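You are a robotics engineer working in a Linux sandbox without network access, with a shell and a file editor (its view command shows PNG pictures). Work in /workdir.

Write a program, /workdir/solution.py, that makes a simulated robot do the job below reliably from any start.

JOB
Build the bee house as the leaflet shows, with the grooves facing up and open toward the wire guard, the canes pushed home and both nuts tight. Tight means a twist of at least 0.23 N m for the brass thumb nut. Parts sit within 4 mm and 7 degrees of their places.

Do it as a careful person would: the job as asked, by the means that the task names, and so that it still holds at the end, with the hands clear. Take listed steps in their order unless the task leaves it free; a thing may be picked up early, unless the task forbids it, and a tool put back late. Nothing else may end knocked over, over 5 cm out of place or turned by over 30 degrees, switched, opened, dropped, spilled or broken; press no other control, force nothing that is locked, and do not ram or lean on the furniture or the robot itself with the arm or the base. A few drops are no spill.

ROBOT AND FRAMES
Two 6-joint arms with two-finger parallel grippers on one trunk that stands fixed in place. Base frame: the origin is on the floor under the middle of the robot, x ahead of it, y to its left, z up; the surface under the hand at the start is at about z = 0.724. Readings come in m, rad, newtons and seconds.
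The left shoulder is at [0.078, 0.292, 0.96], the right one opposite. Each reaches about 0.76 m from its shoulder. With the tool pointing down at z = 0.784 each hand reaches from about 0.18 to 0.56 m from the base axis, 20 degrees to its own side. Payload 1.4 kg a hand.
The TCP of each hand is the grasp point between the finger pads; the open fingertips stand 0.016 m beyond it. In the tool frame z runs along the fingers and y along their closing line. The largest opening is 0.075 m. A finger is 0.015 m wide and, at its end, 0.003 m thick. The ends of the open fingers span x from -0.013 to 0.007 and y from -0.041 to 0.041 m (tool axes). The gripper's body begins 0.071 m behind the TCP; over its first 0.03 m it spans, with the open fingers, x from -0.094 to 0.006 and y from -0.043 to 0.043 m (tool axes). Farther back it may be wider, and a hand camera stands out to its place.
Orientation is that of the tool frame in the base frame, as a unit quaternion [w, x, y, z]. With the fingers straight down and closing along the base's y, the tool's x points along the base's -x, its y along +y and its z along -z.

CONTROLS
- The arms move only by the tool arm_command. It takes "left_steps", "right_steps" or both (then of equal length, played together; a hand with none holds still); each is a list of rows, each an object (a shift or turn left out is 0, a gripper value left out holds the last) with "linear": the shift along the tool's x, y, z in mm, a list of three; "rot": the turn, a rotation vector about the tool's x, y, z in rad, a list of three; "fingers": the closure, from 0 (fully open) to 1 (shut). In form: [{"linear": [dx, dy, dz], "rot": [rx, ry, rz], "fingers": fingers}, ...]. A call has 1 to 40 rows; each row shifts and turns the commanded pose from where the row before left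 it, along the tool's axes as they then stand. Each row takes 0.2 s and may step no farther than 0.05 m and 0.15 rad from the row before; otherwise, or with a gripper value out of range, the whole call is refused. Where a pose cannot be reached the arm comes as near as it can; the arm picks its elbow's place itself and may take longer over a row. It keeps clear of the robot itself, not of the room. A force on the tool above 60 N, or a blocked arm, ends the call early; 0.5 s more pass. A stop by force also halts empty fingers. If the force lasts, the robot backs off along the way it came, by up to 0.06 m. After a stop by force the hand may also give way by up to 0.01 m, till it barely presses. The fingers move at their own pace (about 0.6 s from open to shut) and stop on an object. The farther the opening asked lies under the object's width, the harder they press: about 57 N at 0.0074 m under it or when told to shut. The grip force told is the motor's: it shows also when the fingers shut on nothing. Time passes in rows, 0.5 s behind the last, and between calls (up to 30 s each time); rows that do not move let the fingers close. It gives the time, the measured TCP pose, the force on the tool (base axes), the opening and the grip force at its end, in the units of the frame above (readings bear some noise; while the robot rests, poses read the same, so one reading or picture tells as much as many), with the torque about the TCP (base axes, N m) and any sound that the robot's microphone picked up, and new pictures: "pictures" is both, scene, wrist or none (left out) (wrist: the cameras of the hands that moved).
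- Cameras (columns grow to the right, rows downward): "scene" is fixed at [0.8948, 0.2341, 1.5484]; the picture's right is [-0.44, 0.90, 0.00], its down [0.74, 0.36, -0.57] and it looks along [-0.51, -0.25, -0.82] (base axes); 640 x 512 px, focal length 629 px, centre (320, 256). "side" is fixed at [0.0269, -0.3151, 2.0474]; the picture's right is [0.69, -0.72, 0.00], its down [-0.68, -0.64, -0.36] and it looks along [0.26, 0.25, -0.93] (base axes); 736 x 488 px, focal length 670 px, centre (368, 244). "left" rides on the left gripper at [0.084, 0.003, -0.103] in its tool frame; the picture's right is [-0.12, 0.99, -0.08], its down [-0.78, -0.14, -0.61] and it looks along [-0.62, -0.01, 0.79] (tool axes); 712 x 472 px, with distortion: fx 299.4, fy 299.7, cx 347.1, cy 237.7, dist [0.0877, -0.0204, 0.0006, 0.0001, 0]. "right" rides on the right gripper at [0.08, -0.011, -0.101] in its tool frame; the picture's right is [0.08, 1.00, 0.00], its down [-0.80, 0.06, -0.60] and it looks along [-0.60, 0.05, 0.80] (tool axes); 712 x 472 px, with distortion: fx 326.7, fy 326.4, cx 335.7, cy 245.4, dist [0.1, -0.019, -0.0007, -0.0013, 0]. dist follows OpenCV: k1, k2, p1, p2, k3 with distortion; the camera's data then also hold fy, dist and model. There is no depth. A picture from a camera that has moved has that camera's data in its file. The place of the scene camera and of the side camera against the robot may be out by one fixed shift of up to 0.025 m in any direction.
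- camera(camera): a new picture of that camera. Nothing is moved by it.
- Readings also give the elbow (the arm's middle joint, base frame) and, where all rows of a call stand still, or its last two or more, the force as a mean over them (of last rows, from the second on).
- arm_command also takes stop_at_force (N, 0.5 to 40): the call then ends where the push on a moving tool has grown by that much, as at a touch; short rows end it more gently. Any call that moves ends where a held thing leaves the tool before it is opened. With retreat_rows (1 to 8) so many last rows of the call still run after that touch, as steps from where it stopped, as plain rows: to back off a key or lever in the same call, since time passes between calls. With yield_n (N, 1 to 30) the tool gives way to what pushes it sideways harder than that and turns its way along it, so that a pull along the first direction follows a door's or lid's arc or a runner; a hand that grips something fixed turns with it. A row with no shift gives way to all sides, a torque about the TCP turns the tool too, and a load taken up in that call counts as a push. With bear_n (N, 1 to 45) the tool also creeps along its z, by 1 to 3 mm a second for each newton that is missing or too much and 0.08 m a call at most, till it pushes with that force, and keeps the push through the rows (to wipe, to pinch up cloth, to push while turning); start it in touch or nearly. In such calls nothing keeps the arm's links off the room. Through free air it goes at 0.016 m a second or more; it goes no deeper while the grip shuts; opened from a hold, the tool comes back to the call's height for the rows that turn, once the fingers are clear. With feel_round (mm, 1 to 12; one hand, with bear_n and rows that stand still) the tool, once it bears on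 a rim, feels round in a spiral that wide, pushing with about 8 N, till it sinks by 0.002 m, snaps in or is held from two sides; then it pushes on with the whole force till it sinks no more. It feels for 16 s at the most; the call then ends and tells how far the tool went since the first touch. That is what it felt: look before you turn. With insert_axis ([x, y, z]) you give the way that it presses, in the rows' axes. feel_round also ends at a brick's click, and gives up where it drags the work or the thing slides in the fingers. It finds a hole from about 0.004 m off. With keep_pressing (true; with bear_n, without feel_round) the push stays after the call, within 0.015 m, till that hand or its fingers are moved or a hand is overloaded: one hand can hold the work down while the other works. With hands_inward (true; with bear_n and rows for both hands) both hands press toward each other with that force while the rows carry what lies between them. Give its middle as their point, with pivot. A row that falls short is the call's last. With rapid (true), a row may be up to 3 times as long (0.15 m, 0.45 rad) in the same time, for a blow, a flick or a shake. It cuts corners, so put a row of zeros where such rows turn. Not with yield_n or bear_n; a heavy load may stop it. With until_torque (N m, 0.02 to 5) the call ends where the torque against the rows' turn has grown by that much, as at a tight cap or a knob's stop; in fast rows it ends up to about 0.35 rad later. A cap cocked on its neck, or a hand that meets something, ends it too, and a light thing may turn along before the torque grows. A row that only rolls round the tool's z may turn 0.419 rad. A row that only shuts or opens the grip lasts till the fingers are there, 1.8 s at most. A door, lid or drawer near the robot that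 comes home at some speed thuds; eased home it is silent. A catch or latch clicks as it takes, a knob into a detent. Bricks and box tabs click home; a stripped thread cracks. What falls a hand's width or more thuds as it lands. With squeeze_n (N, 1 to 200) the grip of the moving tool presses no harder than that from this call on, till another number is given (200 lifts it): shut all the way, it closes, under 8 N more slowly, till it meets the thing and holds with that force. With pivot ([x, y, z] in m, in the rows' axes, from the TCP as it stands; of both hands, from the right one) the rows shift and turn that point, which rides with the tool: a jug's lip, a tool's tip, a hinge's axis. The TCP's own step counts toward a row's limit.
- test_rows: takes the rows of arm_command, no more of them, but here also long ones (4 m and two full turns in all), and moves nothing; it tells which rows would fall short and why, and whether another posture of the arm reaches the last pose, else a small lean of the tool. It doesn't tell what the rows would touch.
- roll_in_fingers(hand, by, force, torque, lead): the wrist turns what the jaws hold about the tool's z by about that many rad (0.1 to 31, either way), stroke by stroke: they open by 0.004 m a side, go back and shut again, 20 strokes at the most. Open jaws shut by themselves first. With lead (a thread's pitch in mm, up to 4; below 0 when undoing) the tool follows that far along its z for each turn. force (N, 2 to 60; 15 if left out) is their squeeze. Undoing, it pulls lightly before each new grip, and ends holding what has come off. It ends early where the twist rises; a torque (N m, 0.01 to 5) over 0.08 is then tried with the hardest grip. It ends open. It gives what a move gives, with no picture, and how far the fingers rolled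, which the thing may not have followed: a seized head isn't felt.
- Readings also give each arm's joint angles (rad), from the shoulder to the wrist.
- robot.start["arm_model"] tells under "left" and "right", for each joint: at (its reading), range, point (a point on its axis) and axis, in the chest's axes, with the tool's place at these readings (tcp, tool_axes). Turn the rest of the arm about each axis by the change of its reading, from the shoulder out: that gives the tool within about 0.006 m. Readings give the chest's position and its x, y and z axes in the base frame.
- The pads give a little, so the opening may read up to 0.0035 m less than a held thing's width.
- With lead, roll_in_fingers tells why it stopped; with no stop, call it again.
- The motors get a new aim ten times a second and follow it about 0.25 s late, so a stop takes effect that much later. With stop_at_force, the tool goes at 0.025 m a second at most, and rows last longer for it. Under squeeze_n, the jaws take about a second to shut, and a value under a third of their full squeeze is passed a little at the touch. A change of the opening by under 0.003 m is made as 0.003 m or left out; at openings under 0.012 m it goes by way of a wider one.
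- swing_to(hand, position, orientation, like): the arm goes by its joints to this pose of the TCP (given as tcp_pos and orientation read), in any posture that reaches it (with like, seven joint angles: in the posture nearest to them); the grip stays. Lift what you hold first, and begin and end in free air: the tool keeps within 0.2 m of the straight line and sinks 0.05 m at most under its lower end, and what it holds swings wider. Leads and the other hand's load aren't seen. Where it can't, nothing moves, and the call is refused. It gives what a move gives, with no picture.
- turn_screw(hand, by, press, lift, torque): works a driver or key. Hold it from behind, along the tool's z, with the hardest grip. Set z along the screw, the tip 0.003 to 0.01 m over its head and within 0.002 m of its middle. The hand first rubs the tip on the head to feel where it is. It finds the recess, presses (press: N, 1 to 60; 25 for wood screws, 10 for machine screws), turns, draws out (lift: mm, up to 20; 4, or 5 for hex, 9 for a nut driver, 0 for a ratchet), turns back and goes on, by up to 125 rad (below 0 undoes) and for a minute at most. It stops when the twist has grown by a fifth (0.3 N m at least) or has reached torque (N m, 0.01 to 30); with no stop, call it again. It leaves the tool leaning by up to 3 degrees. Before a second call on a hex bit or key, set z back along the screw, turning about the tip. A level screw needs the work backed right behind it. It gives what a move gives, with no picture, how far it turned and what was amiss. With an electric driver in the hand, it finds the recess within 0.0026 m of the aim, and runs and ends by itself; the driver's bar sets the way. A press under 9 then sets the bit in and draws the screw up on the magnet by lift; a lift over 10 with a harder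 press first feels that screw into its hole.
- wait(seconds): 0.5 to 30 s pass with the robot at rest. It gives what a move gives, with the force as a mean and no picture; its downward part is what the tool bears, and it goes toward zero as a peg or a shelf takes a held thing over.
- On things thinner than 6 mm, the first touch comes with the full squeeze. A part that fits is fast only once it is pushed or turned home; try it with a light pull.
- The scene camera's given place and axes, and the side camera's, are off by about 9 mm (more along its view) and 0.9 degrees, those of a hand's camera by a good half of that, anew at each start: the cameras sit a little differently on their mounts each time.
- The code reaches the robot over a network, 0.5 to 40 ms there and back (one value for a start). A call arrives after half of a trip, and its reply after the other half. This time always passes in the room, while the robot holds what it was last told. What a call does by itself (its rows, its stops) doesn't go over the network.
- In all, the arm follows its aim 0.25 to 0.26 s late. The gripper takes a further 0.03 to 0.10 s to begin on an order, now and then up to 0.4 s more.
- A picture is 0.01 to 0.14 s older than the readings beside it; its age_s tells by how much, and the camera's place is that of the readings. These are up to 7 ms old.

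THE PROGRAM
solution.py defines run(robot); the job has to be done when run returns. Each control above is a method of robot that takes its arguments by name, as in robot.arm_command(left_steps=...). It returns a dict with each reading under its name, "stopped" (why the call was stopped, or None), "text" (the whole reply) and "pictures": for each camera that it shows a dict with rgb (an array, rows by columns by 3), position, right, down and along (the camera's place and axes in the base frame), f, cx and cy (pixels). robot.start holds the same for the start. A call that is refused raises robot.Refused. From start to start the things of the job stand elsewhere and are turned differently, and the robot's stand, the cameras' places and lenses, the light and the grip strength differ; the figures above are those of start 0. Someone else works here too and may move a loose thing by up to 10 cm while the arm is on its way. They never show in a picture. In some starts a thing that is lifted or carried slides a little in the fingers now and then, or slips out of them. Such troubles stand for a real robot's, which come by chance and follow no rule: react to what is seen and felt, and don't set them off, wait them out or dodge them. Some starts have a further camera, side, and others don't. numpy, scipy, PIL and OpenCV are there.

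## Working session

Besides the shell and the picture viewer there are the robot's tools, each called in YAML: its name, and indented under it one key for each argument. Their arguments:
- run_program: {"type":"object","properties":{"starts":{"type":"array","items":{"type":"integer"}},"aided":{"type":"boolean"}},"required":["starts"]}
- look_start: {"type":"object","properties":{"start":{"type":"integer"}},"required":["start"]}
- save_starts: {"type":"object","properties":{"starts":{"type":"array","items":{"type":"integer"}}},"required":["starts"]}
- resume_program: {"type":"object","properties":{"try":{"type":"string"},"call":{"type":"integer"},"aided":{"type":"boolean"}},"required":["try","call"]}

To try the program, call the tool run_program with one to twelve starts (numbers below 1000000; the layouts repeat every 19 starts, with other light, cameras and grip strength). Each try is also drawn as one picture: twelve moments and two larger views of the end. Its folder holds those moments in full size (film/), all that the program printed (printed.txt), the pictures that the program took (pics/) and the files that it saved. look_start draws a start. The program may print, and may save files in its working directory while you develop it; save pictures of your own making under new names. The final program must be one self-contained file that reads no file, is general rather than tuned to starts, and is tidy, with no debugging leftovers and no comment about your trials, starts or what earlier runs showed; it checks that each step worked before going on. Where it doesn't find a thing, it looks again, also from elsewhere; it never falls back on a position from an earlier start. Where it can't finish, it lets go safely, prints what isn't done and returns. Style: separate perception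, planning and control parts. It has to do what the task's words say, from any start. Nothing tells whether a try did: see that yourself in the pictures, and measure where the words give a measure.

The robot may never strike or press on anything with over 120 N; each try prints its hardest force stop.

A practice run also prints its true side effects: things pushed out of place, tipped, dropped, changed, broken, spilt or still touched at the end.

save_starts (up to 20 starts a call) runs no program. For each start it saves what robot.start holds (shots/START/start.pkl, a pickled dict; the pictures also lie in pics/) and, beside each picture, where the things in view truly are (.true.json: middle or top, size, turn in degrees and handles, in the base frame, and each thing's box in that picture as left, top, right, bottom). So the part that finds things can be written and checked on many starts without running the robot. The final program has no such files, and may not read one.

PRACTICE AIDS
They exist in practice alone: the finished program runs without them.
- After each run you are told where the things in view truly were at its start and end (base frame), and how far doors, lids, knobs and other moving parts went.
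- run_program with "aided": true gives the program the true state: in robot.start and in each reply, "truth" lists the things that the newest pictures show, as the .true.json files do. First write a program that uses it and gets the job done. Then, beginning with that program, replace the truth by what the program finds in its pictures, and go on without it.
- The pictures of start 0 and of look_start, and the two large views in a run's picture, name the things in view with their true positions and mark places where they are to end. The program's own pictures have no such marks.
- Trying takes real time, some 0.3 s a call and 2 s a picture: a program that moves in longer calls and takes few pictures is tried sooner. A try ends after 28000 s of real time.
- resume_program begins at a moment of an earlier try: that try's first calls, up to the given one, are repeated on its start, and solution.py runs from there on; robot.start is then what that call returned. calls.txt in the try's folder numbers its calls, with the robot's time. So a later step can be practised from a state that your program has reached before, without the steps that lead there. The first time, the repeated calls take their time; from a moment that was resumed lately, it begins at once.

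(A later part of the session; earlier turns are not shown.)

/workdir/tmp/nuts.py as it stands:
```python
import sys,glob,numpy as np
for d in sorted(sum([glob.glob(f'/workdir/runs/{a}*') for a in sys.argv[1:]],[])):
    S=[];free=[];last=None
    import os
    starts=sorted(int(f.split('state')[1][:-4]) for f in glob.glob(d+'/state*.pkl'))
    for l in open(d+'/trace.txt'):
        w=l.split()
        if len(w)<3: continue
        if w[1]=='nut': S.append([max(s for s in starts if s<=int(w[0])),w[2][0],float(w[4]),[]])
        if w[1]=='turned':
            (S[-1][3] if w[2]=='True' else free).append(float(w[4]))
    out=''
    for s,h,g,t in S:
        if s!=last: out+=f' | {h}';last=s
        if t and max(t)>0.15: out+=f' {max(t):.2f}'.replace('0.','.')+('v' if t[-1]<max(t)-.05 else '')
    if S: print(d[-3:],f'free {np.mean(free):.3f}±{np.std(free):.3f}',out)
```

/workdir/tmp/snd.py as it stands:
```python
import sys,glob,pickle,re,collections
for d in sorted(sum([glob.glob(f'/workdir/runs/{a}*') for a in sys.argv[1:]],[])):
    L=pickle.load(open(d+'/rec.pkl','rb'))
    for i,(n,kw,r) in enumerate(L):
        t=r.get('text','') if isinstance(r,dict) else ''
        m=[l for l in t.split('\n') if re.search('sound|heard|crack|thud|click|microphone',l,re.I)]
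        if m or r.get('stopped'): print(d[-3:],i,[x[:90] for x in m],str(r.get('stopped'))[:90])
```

run_program:
  starts: [197,198,199,200,201,202,203,204]

```text
start 197: the program ran to its end; ended at 1501 s after 552 calls; force stops 0; side effects: none; picture: runs/078_start197/film.png
truly, at the start (base frame, m): bee house floor middle [0.452, 0.001, 0.784], turned -86.0 degrees; pale nest tray middle [0.266, 0.355, 0.729], turned 53.0 degrees; pale nest tray middle [0.293, 0.076, 0.729], turned -110.0 degrees; pale nest tray middle [0.26, 0.168, 0.729], turned -61.0 degrees; dark nest tray middle [0.257, 0.255, 0.729], turned -87.0 degrees; dark nest tray middle [0.282, -0.344, 0.729], turned 157.0 degrees; dark nest tray middle [0.279, -0.109, 0.729], turned -61.0 degrees; cane block middle [0.283, -0.224, 0.733], turned 92.0 degrees; cane block middle [0.283, -0.026, 0.733], turned 120.0 degrees; bamboo cane middle [0.42, 0.433, 0.733], turned -84.0 degrees; bamboo cane middle [0.423, 0.403, 0.733], turned -84.0 degrees; bamboo cane middle [0.426, 0.37, 0.733], turned -84.0 degrees; bamboo cane middle [0.429, 0.338, 0.733], turned -84.0 degrees; short wall middle [0.471, -0.114, 0.772], turned 6.0 degrees; long wall middle [0.474, -0.141, 0.772], turned 6.0 degrees; short wall middle [0.477, -0.169, 0.772], turned 6.0 degrees
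truly, at the end (base frame, m): bee house floor middle [0.375, -0.008, 0.784], turned -91.0 degrees; pale nest tray middle [0.38, 0.027, 0.771], turned -91.0 degrees; pale nest tray middle [0.379, 0.027, 0.755], turned -91.0 degrees; pale nest tray middle [0.379, 0.027, 0.787], turned -92.0 degrees; dark nest tray middle [0.378, -0.043, 0.787], turned -90.0 degrees; dark nest tray middle [0.378, -0.042, 0.755], turned -91.0 degrees; dark nest tray middle [0.378, -0.042, 0.771], turned -91.0 degrees; cane block middle [0.378, -0.042, 0.807], turned -90.0 degrees; cane block middle [0.38, 0.027, 0.807], turned -91.0 degrees; bamboo cane middle [0.372, -0.03, 0.807], turned -89.0 degrees; bamboo cane middle [0.373, 0.015, 0.807], turned -91.0 degrees; bamboo cane middle [0.372, -0.054, 0.807], turned -89.0 degrees; bamboo cane middle [0.374, 0.04, 0.807], turned -91.0 degrees; short wall middle [0.378, -0.077, 0.778], turned 0.0 degrees; long wall middle [0.437, -0.008, 0.778], turned 89.0 degrees; short wall middle [0.379, -0.008, 0.778], turned -1.0 degrees
The bee house is built and both nuts are tight.
real 2991 in calls 2729 calls 553

start 198: the program ran to its end; ended at 1425 s after 530 calls; force stops 0; side effects: none; picture: runs/078_start198/film.png
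truly, at the start (base frame, m): bee house floor middle [0.52, -0.135, 0.79], turned -90.0 degrees; pale nest tray middle [0.402, 0.123, 0.735], turned 85.0 degrees; pale nest tray middle [0.294, -0.341, 0.735], turned 90.0 degrees; pale nest tray middle [0.247, -0.445, 0.735], turned 137.0 degrees; dark nest tray middle [0.31, -0.068, 0.735], turned -178.0 degrees; dark nest tray middle [0.402, -0.052, 0.735], turned -175.0 degrees; dark nest tray middle [0.303, -0.245, 0.735], turned 94.0 degrees; cane block middle [0.343, 0.048, 0.739], turned -96.0 degrees; cane block middle [0.479, 0.25, 0.739], turned 140.0 degrees; bamboo cane middle [0.603, 0.284, 0.739], turned -100.0 degrees; bamboo cane middle [0.599, 0.253, 0.739], turned -100.0 degrees; bamboo cane middle [0.591, 0.221, 0.739], turned -100.0 degrees; bamboo cane middle [0.586, 0.189, 0.739], turned -100.0 degrees; short wall middle [0.502, -0.256, 0.778], turned -10.0 degrees; long wall middle [0.497, -0.284, 0.778], turned -10.0 degrees; short wall middle [0.493, -0.312, 0.778], turned -10.0 degrees
truly, at the end (base frame, m): bee house floor middle [0.367, -0.054, 0.79], turned -94.0 degrees; pale nest tray middle [0.373, -0.02, 0.777], turned -94.0 degrees; pale nest tray middle [0.373, -0.02, 0.793], turned -94.0 degrees; pale nest tray middle [0.374, -0.021, 0.761], turned -94.0 degrees; dark nest tray middle [0.369, -0.089, 0.761], turned -94.0 degrees; dark nest tray middle [0.369, -0.089, 0.793], turned -93.0 degrees; dark nest tray middle [0.369, -0.089, 0.777], turned -93.0 degrees; cane block middle [0.373, -0.02, 0.813], turned -94.0 degrees; cane block middle [0.369, -0.089, 0.813], turned -93.0 degrees; bamboo cane middle [0.366, -0.032, 0.812], turned -94.0 degrees; bamboo cane middle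 [0.362, -0.101, 0.812], turned -93.0 degrees; bamboo cane middle [0.364, -0.077, 0.813], turned -93.0 degrees; bamboo cane middle [0.368, -0.007, 0.813], turned -94.0 degrees; short wall middle [0.366, -0.123, 0.784], turned -4.0 degrees; long wall middle [0.429, -0.058, 0.784], turned 86.0 degrees; short wall middle [0.375, 0.014, 0.784], turned -4.0 degrees
The bee house is built and both nuts are tight.
real 3152 in calls 2911 calls 531

start 199: the program ran to its end; ended at 1659 s after 594 calls; force stops 0; side effects: none; picture: runs/078_start199/film.png
truly, at the start (base frame, m): bee house floor middle [0.424, -0.13, 0.78], turned -97.0 degrees; pale nest tray middle [0.259, -0.292, 0.725], turned -96.0 degrees; pale nest tray middle [0.265, 0.044, 0.725], turned -95.0 degrees; pale nest tray middle [0.247, -0.161, 0.725], turned 101.0 degrees; dark nest tray middle [0.256, 0.113, 0.725], turned -94.0 degrees; dark nest tray middle [0.232, -0.502, 0.725], turned 18.0 degrees; dark nest tray middle [0.249, -0.032, 0.725], turned 73.0 degrees; cane block middle [0.279, -0.387, 0.729], turned 160.0 degrees; cane block middle [0.242, 0.201, 0.729], turned -96.0 degrees; bamboo cane middle [0.471, 0.281, 0.729], turned -94.0 degrees; bamboo cane middle [0.468, 0.249, 0.729], turned -94.0 degrees; bamboo cane middle [0.466, 0.216, 0.729], turned -94.0 degrees; bamboo cane middle [0.464, 0.184, 0.729], turned -94.0 degrees; short wall middle [0.43, -0.268, 0.768], turned -4.0 degrees; long wall middle [0.428, -0.296, 0.768], turned -4.0 degrees; short wall middle [0.426, -0.324, 0.768], turned -4.0 degrees
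truly, at the end (base frame, m): bee house floor middle [0.389, -0.108, 0.78], turned -100.0 degrees; pale nest tray middle [0.398, -0.076, 0.783], turned -100.0 degrees; pale nest tray middle [0.398, -0.075, 0.767], turned -100.0 degrees; pale nest tray middle [0.398, -0.075, 0.751], turned -100.0 degrees; dark nest tray middle [0.387, -0.143, 0.767], turned -100.0 degrees; dark nest tray middle [0.387, -0.143, 0.783], turned -100.0 degrees; dark nest tray middle [0.386, -0.143, 0.751], turned -99.0 degrees; cane block middle [0.386, -0.144, 0.803], turned -100.0 degrees; cane block middle [0.398, -0.075, 0.803], turned -99.0 degrees; bamboo cane middle [0.381, -0.13, 0.802], turned -100.0 degrees; bamboo cane middle [0.378, -0.154, 0.802], turned -100.0 degrees; bamboo cane middle [0.39, -0.086, 0.802], turned -99.0 degrees; bamboo cane middle [0.394, -0.062, 0.802], turned -99.0 degrees; short wall middle [0.404, -0.041, 0.774], turned -10.0 degrees; long wall middle [0.45, -0.119, 0.774], turned 80.0 degrees; short wall middle [0.381, -0.177, 0.774], turned -10.0 degrees
The bee house is built and both nuts are tight.
real 3313 in calls 2976 calls 595

start 200: the program ran to its end; ended at 1434 s after 530 calls; force stops 0; side effects: none; picture: runs/078_start200/film.png
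truly, at the start (base frame, m): bee house floor middle [0.406, -0.04, 0.781], turned -87.0 degrees; pale nest tray middle [0.319, -0.33, 0.726], turned -87.0 degrees; pale nest tray middle [0.262, -0.236, 0.726], turned -81.0 degrees; pale nest tray middle [0.206, 0.086, 0.726], turned -88.0 degrees; dark nest tray middle [0.26, 0.164, 0.726], turned -75.0 degrees; dark nest tray middle [0.278, -0.486, 0.726], turned -153.0 degrees; dark nest tray middle [0.259, 0.244, 0.726], turned -85.0 degrees; cane block middle [0.241, -0.018, 0.73], turned -57.0 degrees; cane block middle [0.265, -0.119, 0.73], turned -31.0 degrees; bamboo cane middle [0.393, 0.375, 0.73], turned -83.0 degrees; bamboo cane middle [0.396, 0.345, 0.73], turned -83.0 degrees; bamboo cane middle [0.4, 0.312, 0.73], turned -83.0 degrees; bamboo cane middle [0.411, 0.281, 0.73], turned -85.0 degrees; short wall middle [0.451, -0.171, 0.769], turned 7.0 degrees; long wall middle [0.454, -0.199, 0.769], turned 7.0 degrees; short wall middle [0.457, -0.226, 0.769], turned 7.0 degrees
truly, at the end (base frame, m): bee house floor middle [0.376, -0.031, 0.781], turned -88.0 degrees; pale nest tray middle [0.377, 0.003, 0.752], turned -88.0 degrees; pale nest tray middle [0.377, 0.004, 0.768], turned -87.0 degrees; pale nest tray middle [0.377, 0.004, 0.784], turned -89.0 degrees; dark nest tray middle [0.38, -0.066, 0.784], turned -88.0 degrees; dark nest tray middle [0.38, -0.065, 0.752], turned -87.0 degrees; dark nest tray middle [0.381, -0.066, 0.768], turned -87.0 degrees; cane block middle [0.381, -0.066, 0.804], turned -87.0 degrees; bamboo cane middle [0.371, 0.015, 0.804], turned -88.0 degrees; bamboo cane middle [0.372, -0.009, 0.804], turned -89.0 degrees; bamboo cane middle [0.374, -0.054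, 0.804], turned -86.0 degrees; bamboo cane middle [0.375, -0.079, 0.804], turned -87.0 degrees; short wall middle [0.379, -0.031, 0.775], turned 2.0 degrees; long wall middle [0.437, -0.028, 0.775], turned 92.0 degrees; short wall middle [0.376, 0.038, 0.775], turned 2.0 degrees; wire guard middle [0.315, -0.033, 0.775], turned 92.0 degrees
The bee house is built and both nuts are tight.
real 3075 in calls 2800 calls 531

start 201: the program ran to its end; ended at 1578 s after 572 calls; force stops 0; side effects: none; picture: runs/078_start201/film.png
truly, at the start (base frame, m): bee house floor middle [0.438, -0.113, 0.782], turned -92.0 degrees; pale nest tray middle [0.35, 0.197, 0.727], turned 114.0 degrees; pale nest tray middle [0.247, -0.257, 0.727], turned -108.0 degrees; pale nest tray middle [0.243, -0.392, 0.727], turned -65.0 degrees; dark nest tray middle [0.262, 0.112, 0.727], turned -90.0 degrees; dark nest tray middle [0.483, -0.415, 0.727], turned 93.0 degrees; dark nest tray middle [0.289, -0.151, 0.727], turned -131.0 degrees; cane block middle [0.257, -0.038, 0.731], turned -115.0 degrees; cane block middle [0.315, 0.042, 0.731], turned 109.0 degrees; bamboo cane middle [0.48, 0.292, 0.73], turned -92.0 degrees; bamboo cane middle [0.479, 0.261, 0.73], turned -92.0 degrees; bamboo cane middle [0.478, 0.228, 0.73], turned -92.0 degrees; bamboo cane middle [0.477, 0.196, 0.73], turned -92.0 degrees; short wall middle [0.456, -0.257, 0.77], turned -2.0 degrees; long wall middle [0.455, -0.285, 0.77], turned -2.0 degrees; short wall middle [0.454, -0.313, 0.77], turned -2.0 degrees
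truly, at the end (base frame, m): bee house floor middle [0.38, -0.119, 0.782], turned -104.0 degrees; pale nest tray middle [0.392, -0.086, 0.753], turned -104.0 degrees; pale nest tray middle [0.392, -0.086, 0.785], turned -104.0 degrees; pale nest tray middle [0.392, -0.086, 0.769], turned -104.0 degrees; dark nest tray middle [0.375, -0.153, 0.769], turned -105.0 degrees; dark nest tray middle [0.375, -0.153, 0.785], turned -103.0 degrees; dark nest tray middle [0.375, -0.153, 0.753], turned -104.0 degrees; cane block middle [0.375, -0.154, 0.805], turned -103.0 degrees; cane block middle [0.392, -0.087, 0.805], turned -104.0 degrees; bamboo cane middle [0.366, -0.164, 0.804], turned -104.0 degrees; bamboo cane middle [0.39, -0.073, 0.804], turned -104.0 degrees; bamboo cane middle [0.384, -0.097, 0.804], turned -104.0 degrees; short wall middle [0.401, -0.054, 0.776], turned -14.0 degrees; long wall middle [0.44, -0.135, 0.775], turned 76.0 degrees; short wall middle [0.383, -0.12, 0.775], turned -14.0 degrees; wire guard middle [0.322, -0.104, 0.775], turned 76.0 degrees
The bee house is built and both nuts are tight.
real 3147 in calls 2834 calls 573

start 202: the program ran to its end; ended at 1305 s after 501 calls; force stops 0; side effects: none; picture: runs/078_start202/film.png
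truly, at the start (base frame, m): bee house floor middle [0.547, -0.027, 0.791], turned -85.0 degrees; pale nest tray middle [0.421, 0.37, 0.736], turned -102.0 degrees; pale nest tray middle [0.345, -0.316, 0.736], turned -77.0 degrees; pale nest tray middle [0.357, 0.061, 0.736], turned -114.0 degrees; dark nest tray middle [0.338, -0.145, 0.736], turned -93.0 degrees; dark nest tray middle [0.353, -0.044, 0.736], turned -6.0 degrees; dark nest tray middle [0.341, -0.214, 0.736], turned -97.0 degrees; cane block middle [0.352, 0.141, 0.74], turned 87.0 degrees; cane block middle [0.37, 0.225, 0.74], turned 86.0 degrees; bamboo cane middle [0.577, 0.41, 0.739], turned -93.0 degrees; bamboo cane middle [0.582, 0.378, 0.739], turned -95.0 degrees; bamboo cane middle [0.58, 0.346, 0.739], turned -93.0 degrees; bamboo cane middle [0.55, 0.317, 0.739], turned -94.0 degrees; short wall middle [0.541, -0.138, 0.779], turned -3.0 degrees; long wall middle [0.54, -0.166, 0.779], turned -3.0 degrees; short wall middle [0.538, -0.194, 0.779], turned -3.0 degrees
truly, at the end (base frame, m): bee house floor middle [0.361, -0.01, 0.791], turned -91.0 degrees; pale nest tray middle [0.365, 0.024, 0.778], turned -91.0 degrees; pale nest tray middle [0.366, 0.025, 0.794], turned -92.0 degrees; pale nest tray middle [0.366, 0.024, 0.762], turned -91.0 degrees; dark nest tray middle [0.364, -0.044, 0.778], turned -91.0 degrees; dark nest tray middle [0.364, -0.044, 0.762], turned -91.0 degrees; dark nest tray middle [0.363, -0.044, 0.794], turned -90.0 degrees; cane block middle [0.363, -0.044, 0.814], turned -90.0 degrees; cane block middle [0.366, 0.025, 0.814], turned -91.0 degrees; bamboo cane middle [0.36, 0.013, 0.813], turned -91.0 degrees; bamboo cane middle [0.357, -0.056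, 0.813], turned -91.0 degrees; bamboo cane middle [0.357, -0.032, 0.813], turned -91.0 degrees; bamboo cane middle [0.36, 0.037, 0.813], turned -91.0 degrees; short wall middle [0.367, 0.059, 0.785], turned -1.0 degrees; long wall middle [0.423, -0.011, 0.784], turned 89.0 degrees; short wall middle [0.365, -0.01, 0.784], turned -1.0 degrees
The bee house is built and both nuts are tight.
real 2850 in calls 2657 calls 502

start 203: the program ran to its end; ended at 1231 s after 466 calls; force stops 0; side effects: none; picture: runs/078_start203/film.png
truly, at the start (base frame, m): bee house floor middle [0.456, -0.051, 0.783], turned -95.0 degrees; pale nest tray middle [0.291, 0.367, 0.728], turned -160.0 degrees; pale nest tray middle [0.316, -0.26, 0.728], turned -103.0 degrees; pale nest tray middle [0.29, -0.364, 0.728], turned -24.0 degrees; dark nest tray middle [0.325, -0.048, 0.728], turned 178.0 degrees; dark nest tray middle [0.244, -0.055, 0.728], turned -170.0 degrees; dark nest tray middle [0.278, -0.152, 0.728], turned -94.0 degrees; cane block middle [0.279, 0.065, 0.732], turned -101.0 degrees; cane block middle [0.304, 0.186, 0.732], turned 174.0 degrees; bamboo cane middle [0.48, 0.381, 0.731], turned -89.0 degrees; bamboo cane middle [0.48, 0.35, 0.731], turned -89.0 degrees; bamboo cane middle [0.48, 0.317, 0.731], turned -89.0 degrees; bamboo cane middle [0.481, 0.285, 0.731], turned -89.0 degrees; short wall middle [0.482, -0.169, 0.771], turned 1.0 degrees; long wall middle [0.482, -0.197, 0.771], turned 1.0 degrees; short wall middle [0.483, -0.225, 0.771], turned 1.0 degrees
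truly, at the end (base frame, m): bee house floor middle [0.375, -0.021, 0.783], turned -90.0 degrees; pale nest tray middle [0.379, 0.013, 0.77], turned -90.0 degrees; pale nest tray middle [0.378, 0.014, 0.786], turned -91.0 degrees; pale nest tray middle [0.379, 0.014, 0.754], turned -90.0 degrees; dark nest tray middle [0.378, -0.056, 0.754], turned -90.0 degrees; dark nest tray middle [0.378, -0.056, 0.77], turned -90.0 degrees; dark nest tray middle [0.378, -0.055, 0.786], turned -89.0 degrees; cane block middle [0.378, -0.055, 0.806], turned -89.0 degrees; cane block middle [0.378, 0.014, 0.806], turned -90.0 degrees; bamboo cane middle [0.372, -0.043, 0.805], turned -89.0 degrees; bamboo cane middle [0.372, 0.002, 0.805], turned -91.0 degrees; short wall middle [0.379, 0.048, 0.777], turned 0.0 degrees; long wall middle [0.437, -0.021, 0.776], turned 90.0 degrees; short wall middle [0.379, -0.09, 0.776], turned 0.0 degrees; wire guard middle [0.315, -0.021, 0.776], turned 90.0 degrees; short wall middle [0.379, -0.021, 0.776], turned 0.0 degrees
The bee house is built and both nuts are tight.
real 2784 in calls 2597 calls 467

start 204: the program ran to its end; ended at 1477 s after 556 calls; force stops 0; side effects: none; picture: runs/078_start204/film.png
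truly, at the start (base frame, m): bee house floor middle [0.434, -0.006, 0.777], turned -79.0 degrees; pale nest tray middle [0.303, 0.042, 0.722], turned -164.0 degrees; pale nest tray middle [0.242, 0.256, 0.722], turned -86.0 degrees; pale nest tray middle [0.286, -0.147, 0.722], turned -84.0 degrees; dark nest tray middle [0.244, 0.16, 0.722], turned -84.0 degrees; dark nest tray middle [0.263, -0.345, 0.722], turned 168.0 degrees; dark nest tray middle [0.32, -0.212, 0.722], turned 97.0 degrees; cane block middle [0.252, 0.332, 0.726], turned -80.0 degrees; cane block middle [0.295, -0.062, 0.726], turned -66.0 degrees; bamboo cane middle [0.451, 0.415, 0.726], turned -88.0 degrees; bamboo cane middle [0.452, 0.385, 0.726], turned -88.0 degrees; bamboo cane middle [0.454, 0.351, 0.726], turned -88.0 degrees; bamboo cane middle [0.446, 0.32, 0.726], turned -88.0 degrees; short wall middle [0.465, -0.134, 0.765], turned 2.0 degrees; long wall middle [0.465, -0.162, 0.765], turned 2.0 degrees; short wall middle [0.466, -0.19, 0.765], turned 2.0 degrees
truly, at the end (base frame, m): bee house floor middle [0.383, -0.003, 0.777], turned -87.0 degrees; pale nest tray middle [0.385, 0.031, 0.748], turned -87.0 degrees; pale nest tray middle [0.385, 0.032, 0.78], turned -88.0 degrees; pale nest tray middle [0.385, 0.031, 0.764], turned -87.0 degrees; dark nest tray middle [0.388, -0.038, 0.764], turned -87.0 degrees; dark nest tray middle [0.388, -0.037, 0.748], turned -87.0 degrees; dark nest tray middle [0.388, -0.037, 0.78], turned -86.0 degrees; cane block middle [0.385, 0.032, 0.8], turned -88.0 degrees; cane block middle [0.388, -0.037, 0.8], turned -86.0 degrees; bamboo cane middle [0.382, -0.05, 0.799], turned -86.0 degrees; bamboo cane middle [0.38, -0.025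, 0.799], turned -85.0 degrees; bamboo cane middle [0.379, 0.019, 0.799], turned -88.0 degrees; short wall middle [0.386, -0.003, 0.771], turned 3.0 degrees; long wall middle [0.444, 0.001, 0.771], turned 93.0 degrees; short wall middle [0.39, -0.072, 0.771], turned 3.0 degrees; wire guard middle [0.322, -0.006, 0.771], turned 93.0 degrees
The bee house is built and both nuts are tight.
real 3203 in calls 2963 calls 557
```

```bash
cd /workdir; ./sm 078 | sed 's/ f1//g; s/| [0-9]*:/|/g' | cut -c1-900; python3 tmp/nuts.py 078; python3 tmp/snd.py 078
```

```text
078_start197 |DTr 
   !!13 the dark tray has been moved |DTr |PTl f2 |DTl(8) |DTr |PTl(9) |PTl |PTl(9) |PTl |DTl(9) |DTr |CBl |CBr(8) |CBr |drag |Cl P |Cl P |Cl f3 P |Cl P |drag |SWr |SWr |SWr |WGr P |LWr P |Rl(7) |Rl |Nl f2 |Nl(9) |Nl 432:N9=0.05 451:N1=0.42 507:N8=0.02 524:N1=0.07 536:N1=0.40 547:N1=0.38
078_start198 |PTr f2 |DTr(9) |DTr |PTl(9) |PTr |DTr(8) |DTr |PTr(9) |PTr |DTr(9) |DTr |CBl(8) 
   !!128 the cane block is turned otherwise than planned |CBr |CBl(8) |CBr |drag |Cl P |Cl P |Cl P |Cl P |drag |SWr |SWr |SWr |WGr |LWr |Rr(10) |Rr |Nl |Nl(7) |Nr 408:N8=0.08 426:N1=0.32 431:N1=0.37 486:N8=0.05 503:N1=0.04 516:N1=0.49 525:N1=0.37
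078_start199 |PTl |DTr |PTr |DTr(7) f2 |PTl(inf) shove |PTr(12) pick 
   !!72 the grasp of the pale tray failed |PTr(12) pick 
   !!78 the grasp of the pale tray failed |PTr(13) pick 
   !!84 the grasp of the pale tray failed |PTr(13) pick 
   !!89 the grasp of the pale tray failed |PTr(11) shove |PTr(6) |PTr |DTl(inf) pick 
   !!120 the grasp of the dark tray failed |DTl(inf) pick 
   !!120 no free way for the right hand |DTl(inf) pick 
   !!124 the dark tray has been moved |DTr |CBr |CBl(9) |CBr |Cl P |Cl P |Cl P |Cl(9) 
   !!247 the cane has been moved |Cl(11) P P |drag |SWr |SWr |SWl(inf) |SWr(12) |WGr |LWr |Rl(7) |Rr |Nl(7) |Nl(8) |Nr f3 458:N8=0.00 475:N1=0.07 484:N1=0.37 534:N7=0.04 551:N1=0.05 568:N1=0.01 580:N1=0.36 589:N1=0.37
078_start200 |DTr |PTr |DTl(10) |DTl f2 |PTr(9) |PTr |DTl(9) |DTr |PTl(11) |PTl f2 |CBr f2 |CBl(8) |CBr |drag 
   !!171 the grasp of the floor failed |drag |Cl P |Cl P |Cl P |Cl(6) P P |drag |SWr |SWr |SWr |WGr P |LWr |Rl(7) |Nl |Nl(11) |Nr 413:N8=0.03 430:N1=0.06 444:N1=0.45 505:N9=0.04 516:N1=0.46 525:N1=0.39
078_start201 |DTr |PTl(8) |PTr |DTr |PTr(9) |PTr |PTl(inf) shove |PTr(9) |PTr |DTl(inf) shove 
   !!104 the dark tray has been moved |DTl(inf) shove |DTr(19) |DTl 
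   !!122 the left hand was held up |DTl |CBr 
   !!139 the cane block is turned otherwise than planned |CBl(8) |CBr |CBr(8) |CBr |drag |Cl P |Cl P |Cl P |Cl P |drag |SWr |SWr |SWr |WGr P |LWr P |Rr(5) |Nl(7) |Nr f3 |Nl(8) |Nr 441:N8=0.04 458:N1=-0.01 473:N1=0.49 528:N8=-0.01 545:N1=0.00 558:N1=0.42 567:N1=0.39
078_start202 |DTr |PTr |DTr |PTl |DTr |PTr |CBl(8) |CBr 
   !!96 the cane block has been moved |CBl 
   !!98 the cane block is turned otherwise than planned |CBr |CBl(8) |CBr |drag |Cl f4 P |Cl P |Cl(5) P |Cl(6) P |drag |SWr |SWr |SWr |WGr |LWr |Rl |Nl |Nl 377:N8=-0.01 394:N1=0.02 409:N1=0.37 470:N9=0.02 484:N1=0.49 496:N1=0.36
078_start203 |PTr f2 |DTl |PTl |DTl |PTr f2 |DTr |CBl |CBr |CBr |drag |Cl P |Cl P |Cl P |Cl P |drag |SWr |SWr |SWr |WGr P |LWr |Rl |Nl |Nl 362:N9=-0.01 379:N1=0.49 440:N9=0.03 451:N1=0.39 461:N1=0.40
078_start204 |PTl |DTr |PTl(9) |PTr |DTl(9) |DTr |PTl(9) |PTl |DTr(12) |DTr 
   !!111 the dark tray has been moved |DTr |CBr 
   !!128 the cane block is turned otherwise than planned 
   !!129 the cane block is turned otherwise than planned 
   !!130 the cane block is turned otherwise than planned 
   !!131 the cane block is turned otherwise than planned |CBr |CBr |CBl(8) |CBl |drag |Cl P |Cl P |Cl P |Cl 
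   !!230 the cane has been moved |Cl f2 P |drag |SWr |SWr |SWr |WGr P |LWr P |Rl |Nl |Nl 420:N8=0.04 437:N1=0.01 450:N1=0.40 506:N8=0.01 523:N1=0.05 539:N1=0.40 551:N1=0.42
197 free 0.025±0.023  | l .42 | r .40 | l .38
198 free 0.020±0.019  | r .32 .37 | r .49 | r .37
199 free 0.026±0.031  | r .37 | r .36 | r .37
200 free 0.019±0.029  | l .45 | r .46 | l .39
201 free 0.023±0.014  | r .49 | r .42 | r .39
202 free 0.024±0.020  | r .37 | l .49 | r .36
203 free 0.019±0.022  | r .49 | l .39 | r .40
204 free 0.024±0.020  | r .40 | l .40 | r .42
201 122 [] stopped in row 5 (left hand): the held thing left the tool; the commanded pose is now the 
```

View /workdir/runs/078_start203/film.png

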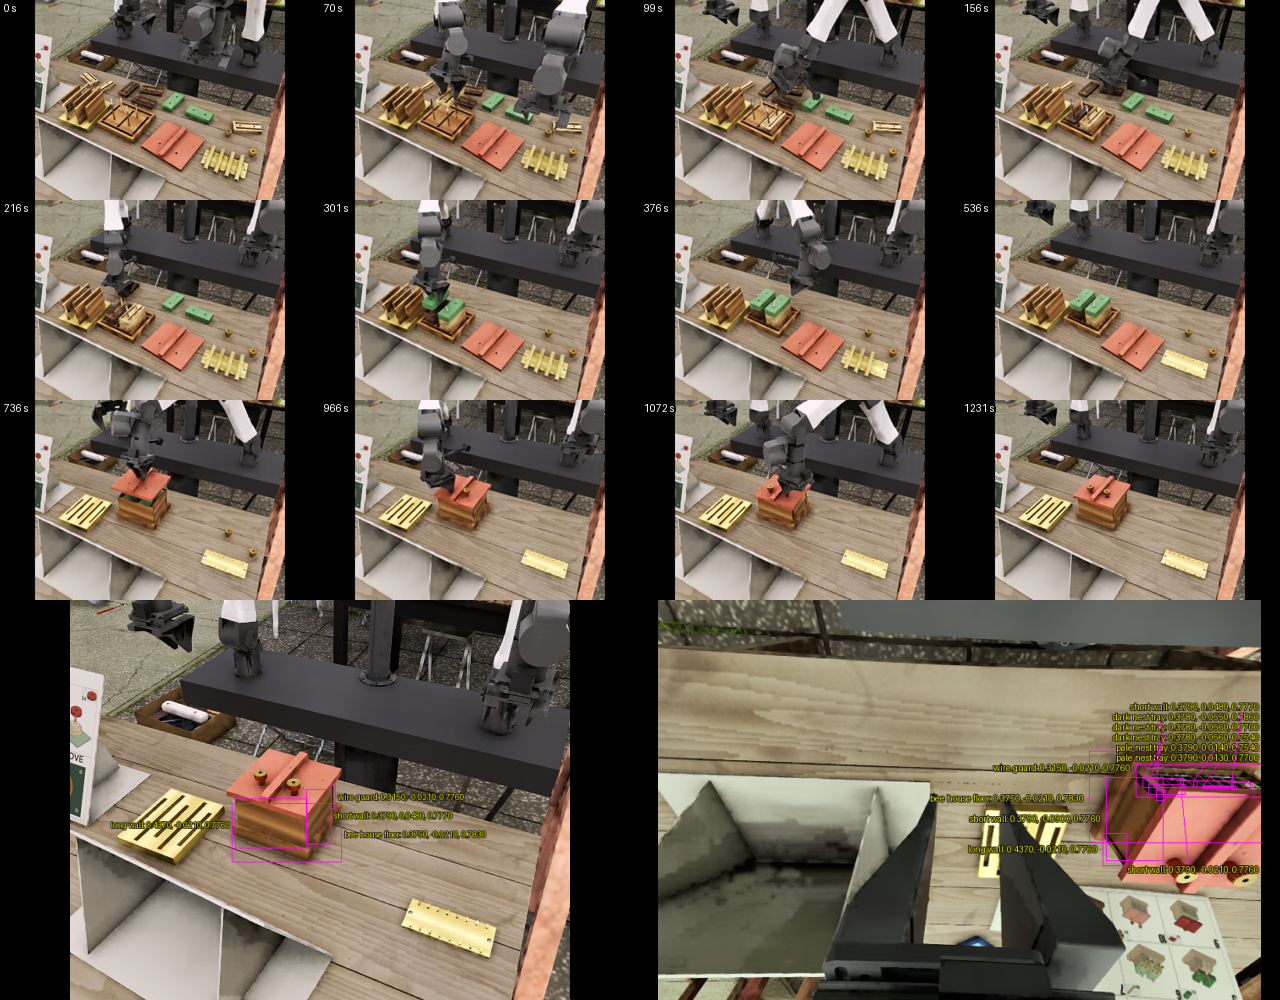

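```bash
cd /workdir && ./tr 078_start199 | grep -v "worth\|trim" | awk '$1>=58 && $1<=128' | cut -c1-200 | head -120
```

```text
58    fed 1 0.44 [-0.90 1.2 0.00] [2.7 0.50 0.60]
60    fed 0 -0.17 [-0.12 -0.19 0.00] [0.50 0.00 -0.10]
61    release 0.50 2.85 [0.05 0.55 0.00] [1.7 0.70 4.0]
63     look r [-0.07 -0.36 -1.5] *flor:0.91/484 *daay:0.88/296 roof:0.88/371 paay:0.93/162 wird:0.82/166
63    placed 0.88 [0.14 0.20 -0.57 -0.38 0.35 -0.05]
63 PLAN pale tray left inf [251.6 -289.5 -6.1] [-31.5 -0.00 -30.0]
63 slide shove inf 5.58 right [12.8 119.3] [245.7 -338.3 742.5 68.9 10.0 0.00]
64     look r [-0.55 0.39 -0.74] *paay:0.91/187 cack:0.93/139 wird:0.61/106 wack:0.76/111 loll:0.80/116
66    slid [-0.30 -1.9 4.7] [261.4 -178.3 720.7 -6.3 0.01 -0.16]
67     look r [-0.33 0.89 -0.67] *paay:0.92/203 flor:0.86/313 daay:0.90/277 paay:0.80/119 wack:0.73/51
67    slid [273.3 -186.9 720.8 -19.2 0.04 -0.12]
67 PLAN pale tray right 11.80 [273.3 -186.9 -19.2] [18.0 -0.00 0.00]
67 slide pick 10.21 2.44 right -28 [273.3 -186.9 740.3 -47.2 0.09 -0.09]
68     look r [-0.67 -0.01 -0.99] *paay:0.78/253 flor:0.89/265 paay:0.86/171 daay:0.66/212 daay:0.83/92
69    at grip [0.91 -2.2 0.89]
70    width 50.80
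72 SETBACK the grasp of the pale tray failed
72 PLAN pale tray right 12.35 [273.3 -187.0 -19.1] [18.0 -0.00 0.00]
72 slide pick 10.50 3.38 right 28 [290.4 -192.8 740.3 8.9 -0.04 -0.11]
73     look r [-0.81 -0.63 0.23] *paay:0.24/257 daay:0.81/259 flor:0.84/253 wird:0.59/106 roof:0.78/182
74     look r [-0.69 -0.31 -0.19] *paay:0.92/249 daay:0.82/258 flor:0.84/254 wird:0.59/106 roof:0.78/182
75    at grip [-3.1 -6.7 -14.8]
76    width 0.00
78 SETBACK the grasp of the pale tray failed
78 PLAN pale tray right 12.52 [272.3 -187.4 -32.6] [18.0 -0.00 0.00]
78 slide pick 9.42 2.26 left -21 [270.4 -184.9 741.4 -53.6 20.1 -0.07]
80     look l [1.6 0.64 -0.05] *paay:0.75/262 daay:0.81/263 flor:0.83/205 daay:0.68/130 wird:0.68/144
81    at grip [0.92 -2.6 -0.11]
82    width 52.10
84 SETBACK the grasp of the pale tray failed
84 PLAN pale tray right 12.74 [272.1 -187.3 -32.4] [18.0 -0.00 0.00]
84 slide pick 10.40 2.90 left -28 [269.2 -182.3 740.2 -60.4 40.0 -0.05]
85     look l [1.1 0.57 0.95] *paay:0.72/257 flor:0.82/179 wack:0.72/92 daay:0.70/58 cack:0.73/75
86    at grip [-0.25 -1.0 -0.58]
87    width 50.80
89 SETBACK the grasp of the pale tray failed
89 PLAN pale tray right 11.19 [271.2 -189.3 -34.8] [18.0 -0.00 0.00]
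89 slide shove 9.32 3.14 right [-24.6 17.1] [323.7 -229.2 742.5 55.2 10.0 0.00]
91     look r [-0.75 -0.01 -0.48] *paay:0.24/255 loll:0.73/88 shll:0.17/104 flor:0.85/163 wack:0.54/52
92     look r [-0.61 0.07 -0.63] *paay:0.89/257 loll:0.74/88 shll:0.14/105 flor:0.85/164 wack:0.54/52
94    slid [1.8 -0.70 0.40] [253.1 -176.7 720.9 -47.1 0.01 -0.05]
95     look r [-1.4 0.91 -0.59] *paay:0.87/255 loll:0.70/131 flor:0.79/186 shll:0.23/110 wack:0.49/74
95    slid [257.8 -175.8 720.9 -49.9 -0.04 -0.08]
95 PLAN pale tray right 5.80 [257.8 -175.8 -49.9] [34.4 -0.00 10.0]
96     look r [-0.65 0.21 -0.65] *paay:0.86/228 flor:0.86/290 daay:0.80/269 daay:0.70/204 paay:0.84/107
97    at grip [1.9 -2.3 0.70]
98    width 44.20
100     look r [0.47 0.25 -0.05] *paay:0.83/242 roof:0.77/259 cack:0.84/55 flor:0.69/24 nuut:0.71/36
103     look r [-0.58 0.60 -0.60] *paay:0.88/231 roof:0.79/253 cack:0.84/65 flor:0.76/25 nuut:0.72/36
103 PLAN pale tray right 3.04 [243.4 1.4 78.8] [34.4 -0.00 10.0]
104     look r [0.30 -0.02 -0.30] *paay:0.87/222 roof:0.80/259 cack:0.84/64 flor:0.76/25 nuut:0.72/36
105    at grip [0.41 2.2 0.89]
106    width 44.50
108     look r [-0.57 -0.24 -0.50] *paay:0.81/239 *flor:0.83/111 daay:0.85/216 roof:0.89/264 shll:0.77/52
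108    hover [-1.3 -0.67 -2.4 1.5 0.13 0.15] grasp [34.8 -0.40 19.2 -1.3 10.0 -0.21]
110    fed 0 0.10 [-0.40 -0.32 0.00] [0.50 0.10 0.10]
112    fed 0 -0.09 [-0.56 -0.56 0.00] [-0.10 -0.40 0.20]
113    release -0.50 0.44 [-0.19 0.44 0.00] [-0.20 -0.30 -0.10]
115     look r [-0.42 0.00 -0.65] *flor:0.80/257 *paay:0.81/186 daay:0.86/231 roof:0.86/244 shll:0.77/55
115    placed 0.81 [0.13 -0.06 0.68 -0.31 0.18 0.17]
115 PLAN dark tray left inf [225.9 -501.9 108.2] [-31.5 -0.00 -30.0]
115 slide pick inf 1.77 right -14 [225.6 -497.4 740.5 -85.8 30.0 -0.04]
116     look r [-1.3 -0.35 -0.47] *daay:0.81/334 cack:0.82/45 lend:0.92/71
117    at grip [-2.9 0.35 -9.8]
118    width 0.00
120 SETBACK the grasp of the dark tray failed
120 PLAN dark tray left inf [226.0 -500.6 108.2] [-31.5 -0.00 -30.0]
120 slide pick inf 1.84 right -21 [226.0 -500.6 739.9 -92.8 0.02 -0.02]
120 SETBACK no free way for the right hand
120 PLAN dark tray left inf [226.0 -500.6 108.2] [-31.5 -0.00 -30.0]
120 slide pick inf 2.83 right -14 [220.0 -479.0 740.5 -85.8 30.0 -0.02]
121     look r [-0.34 -0.40 -1.2] *daay:0.10/333 cack:0.87/76 lend:0.92/75
122     look r [-0.29 0.01 -0.81] *daay:0.17/331 cack:0.87/76 lend:0.91/75
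123     look r [-0.37 0.66 -0.31] wird:0.74/102 cack:0.78/92 flor:0.76/109 shll:0.73/78 lend:0.90/72
124     look r [-0.53 -0.31 -0.84] flor:0.82/297 daay:0.82/190 cack:0.82/104 wack:0.81/88 paay:0.81/139
124    candidate 0.81 177.26 40.33 [196.8 -550.6 742.1 100.2 -15.2 89.7]
124    candidate 0.81 174.90 39.88 [196.9 -550.6 742.1 -82.6 17.9 -89.7]
124 detect fallen dark tray 40.33 [196.8 -550.6 742.1 100.2 -15.2 89.7] 720.64
124 SETBACK the dark tray has been moved
124 righting dark tray 3 14.52 False
126     look r [-0.98 -0.47 -0.75] *daay:0.79/41 lend:0.93/78
127    at grip [0.58 0.54 0.25]
128    width 15.70
```

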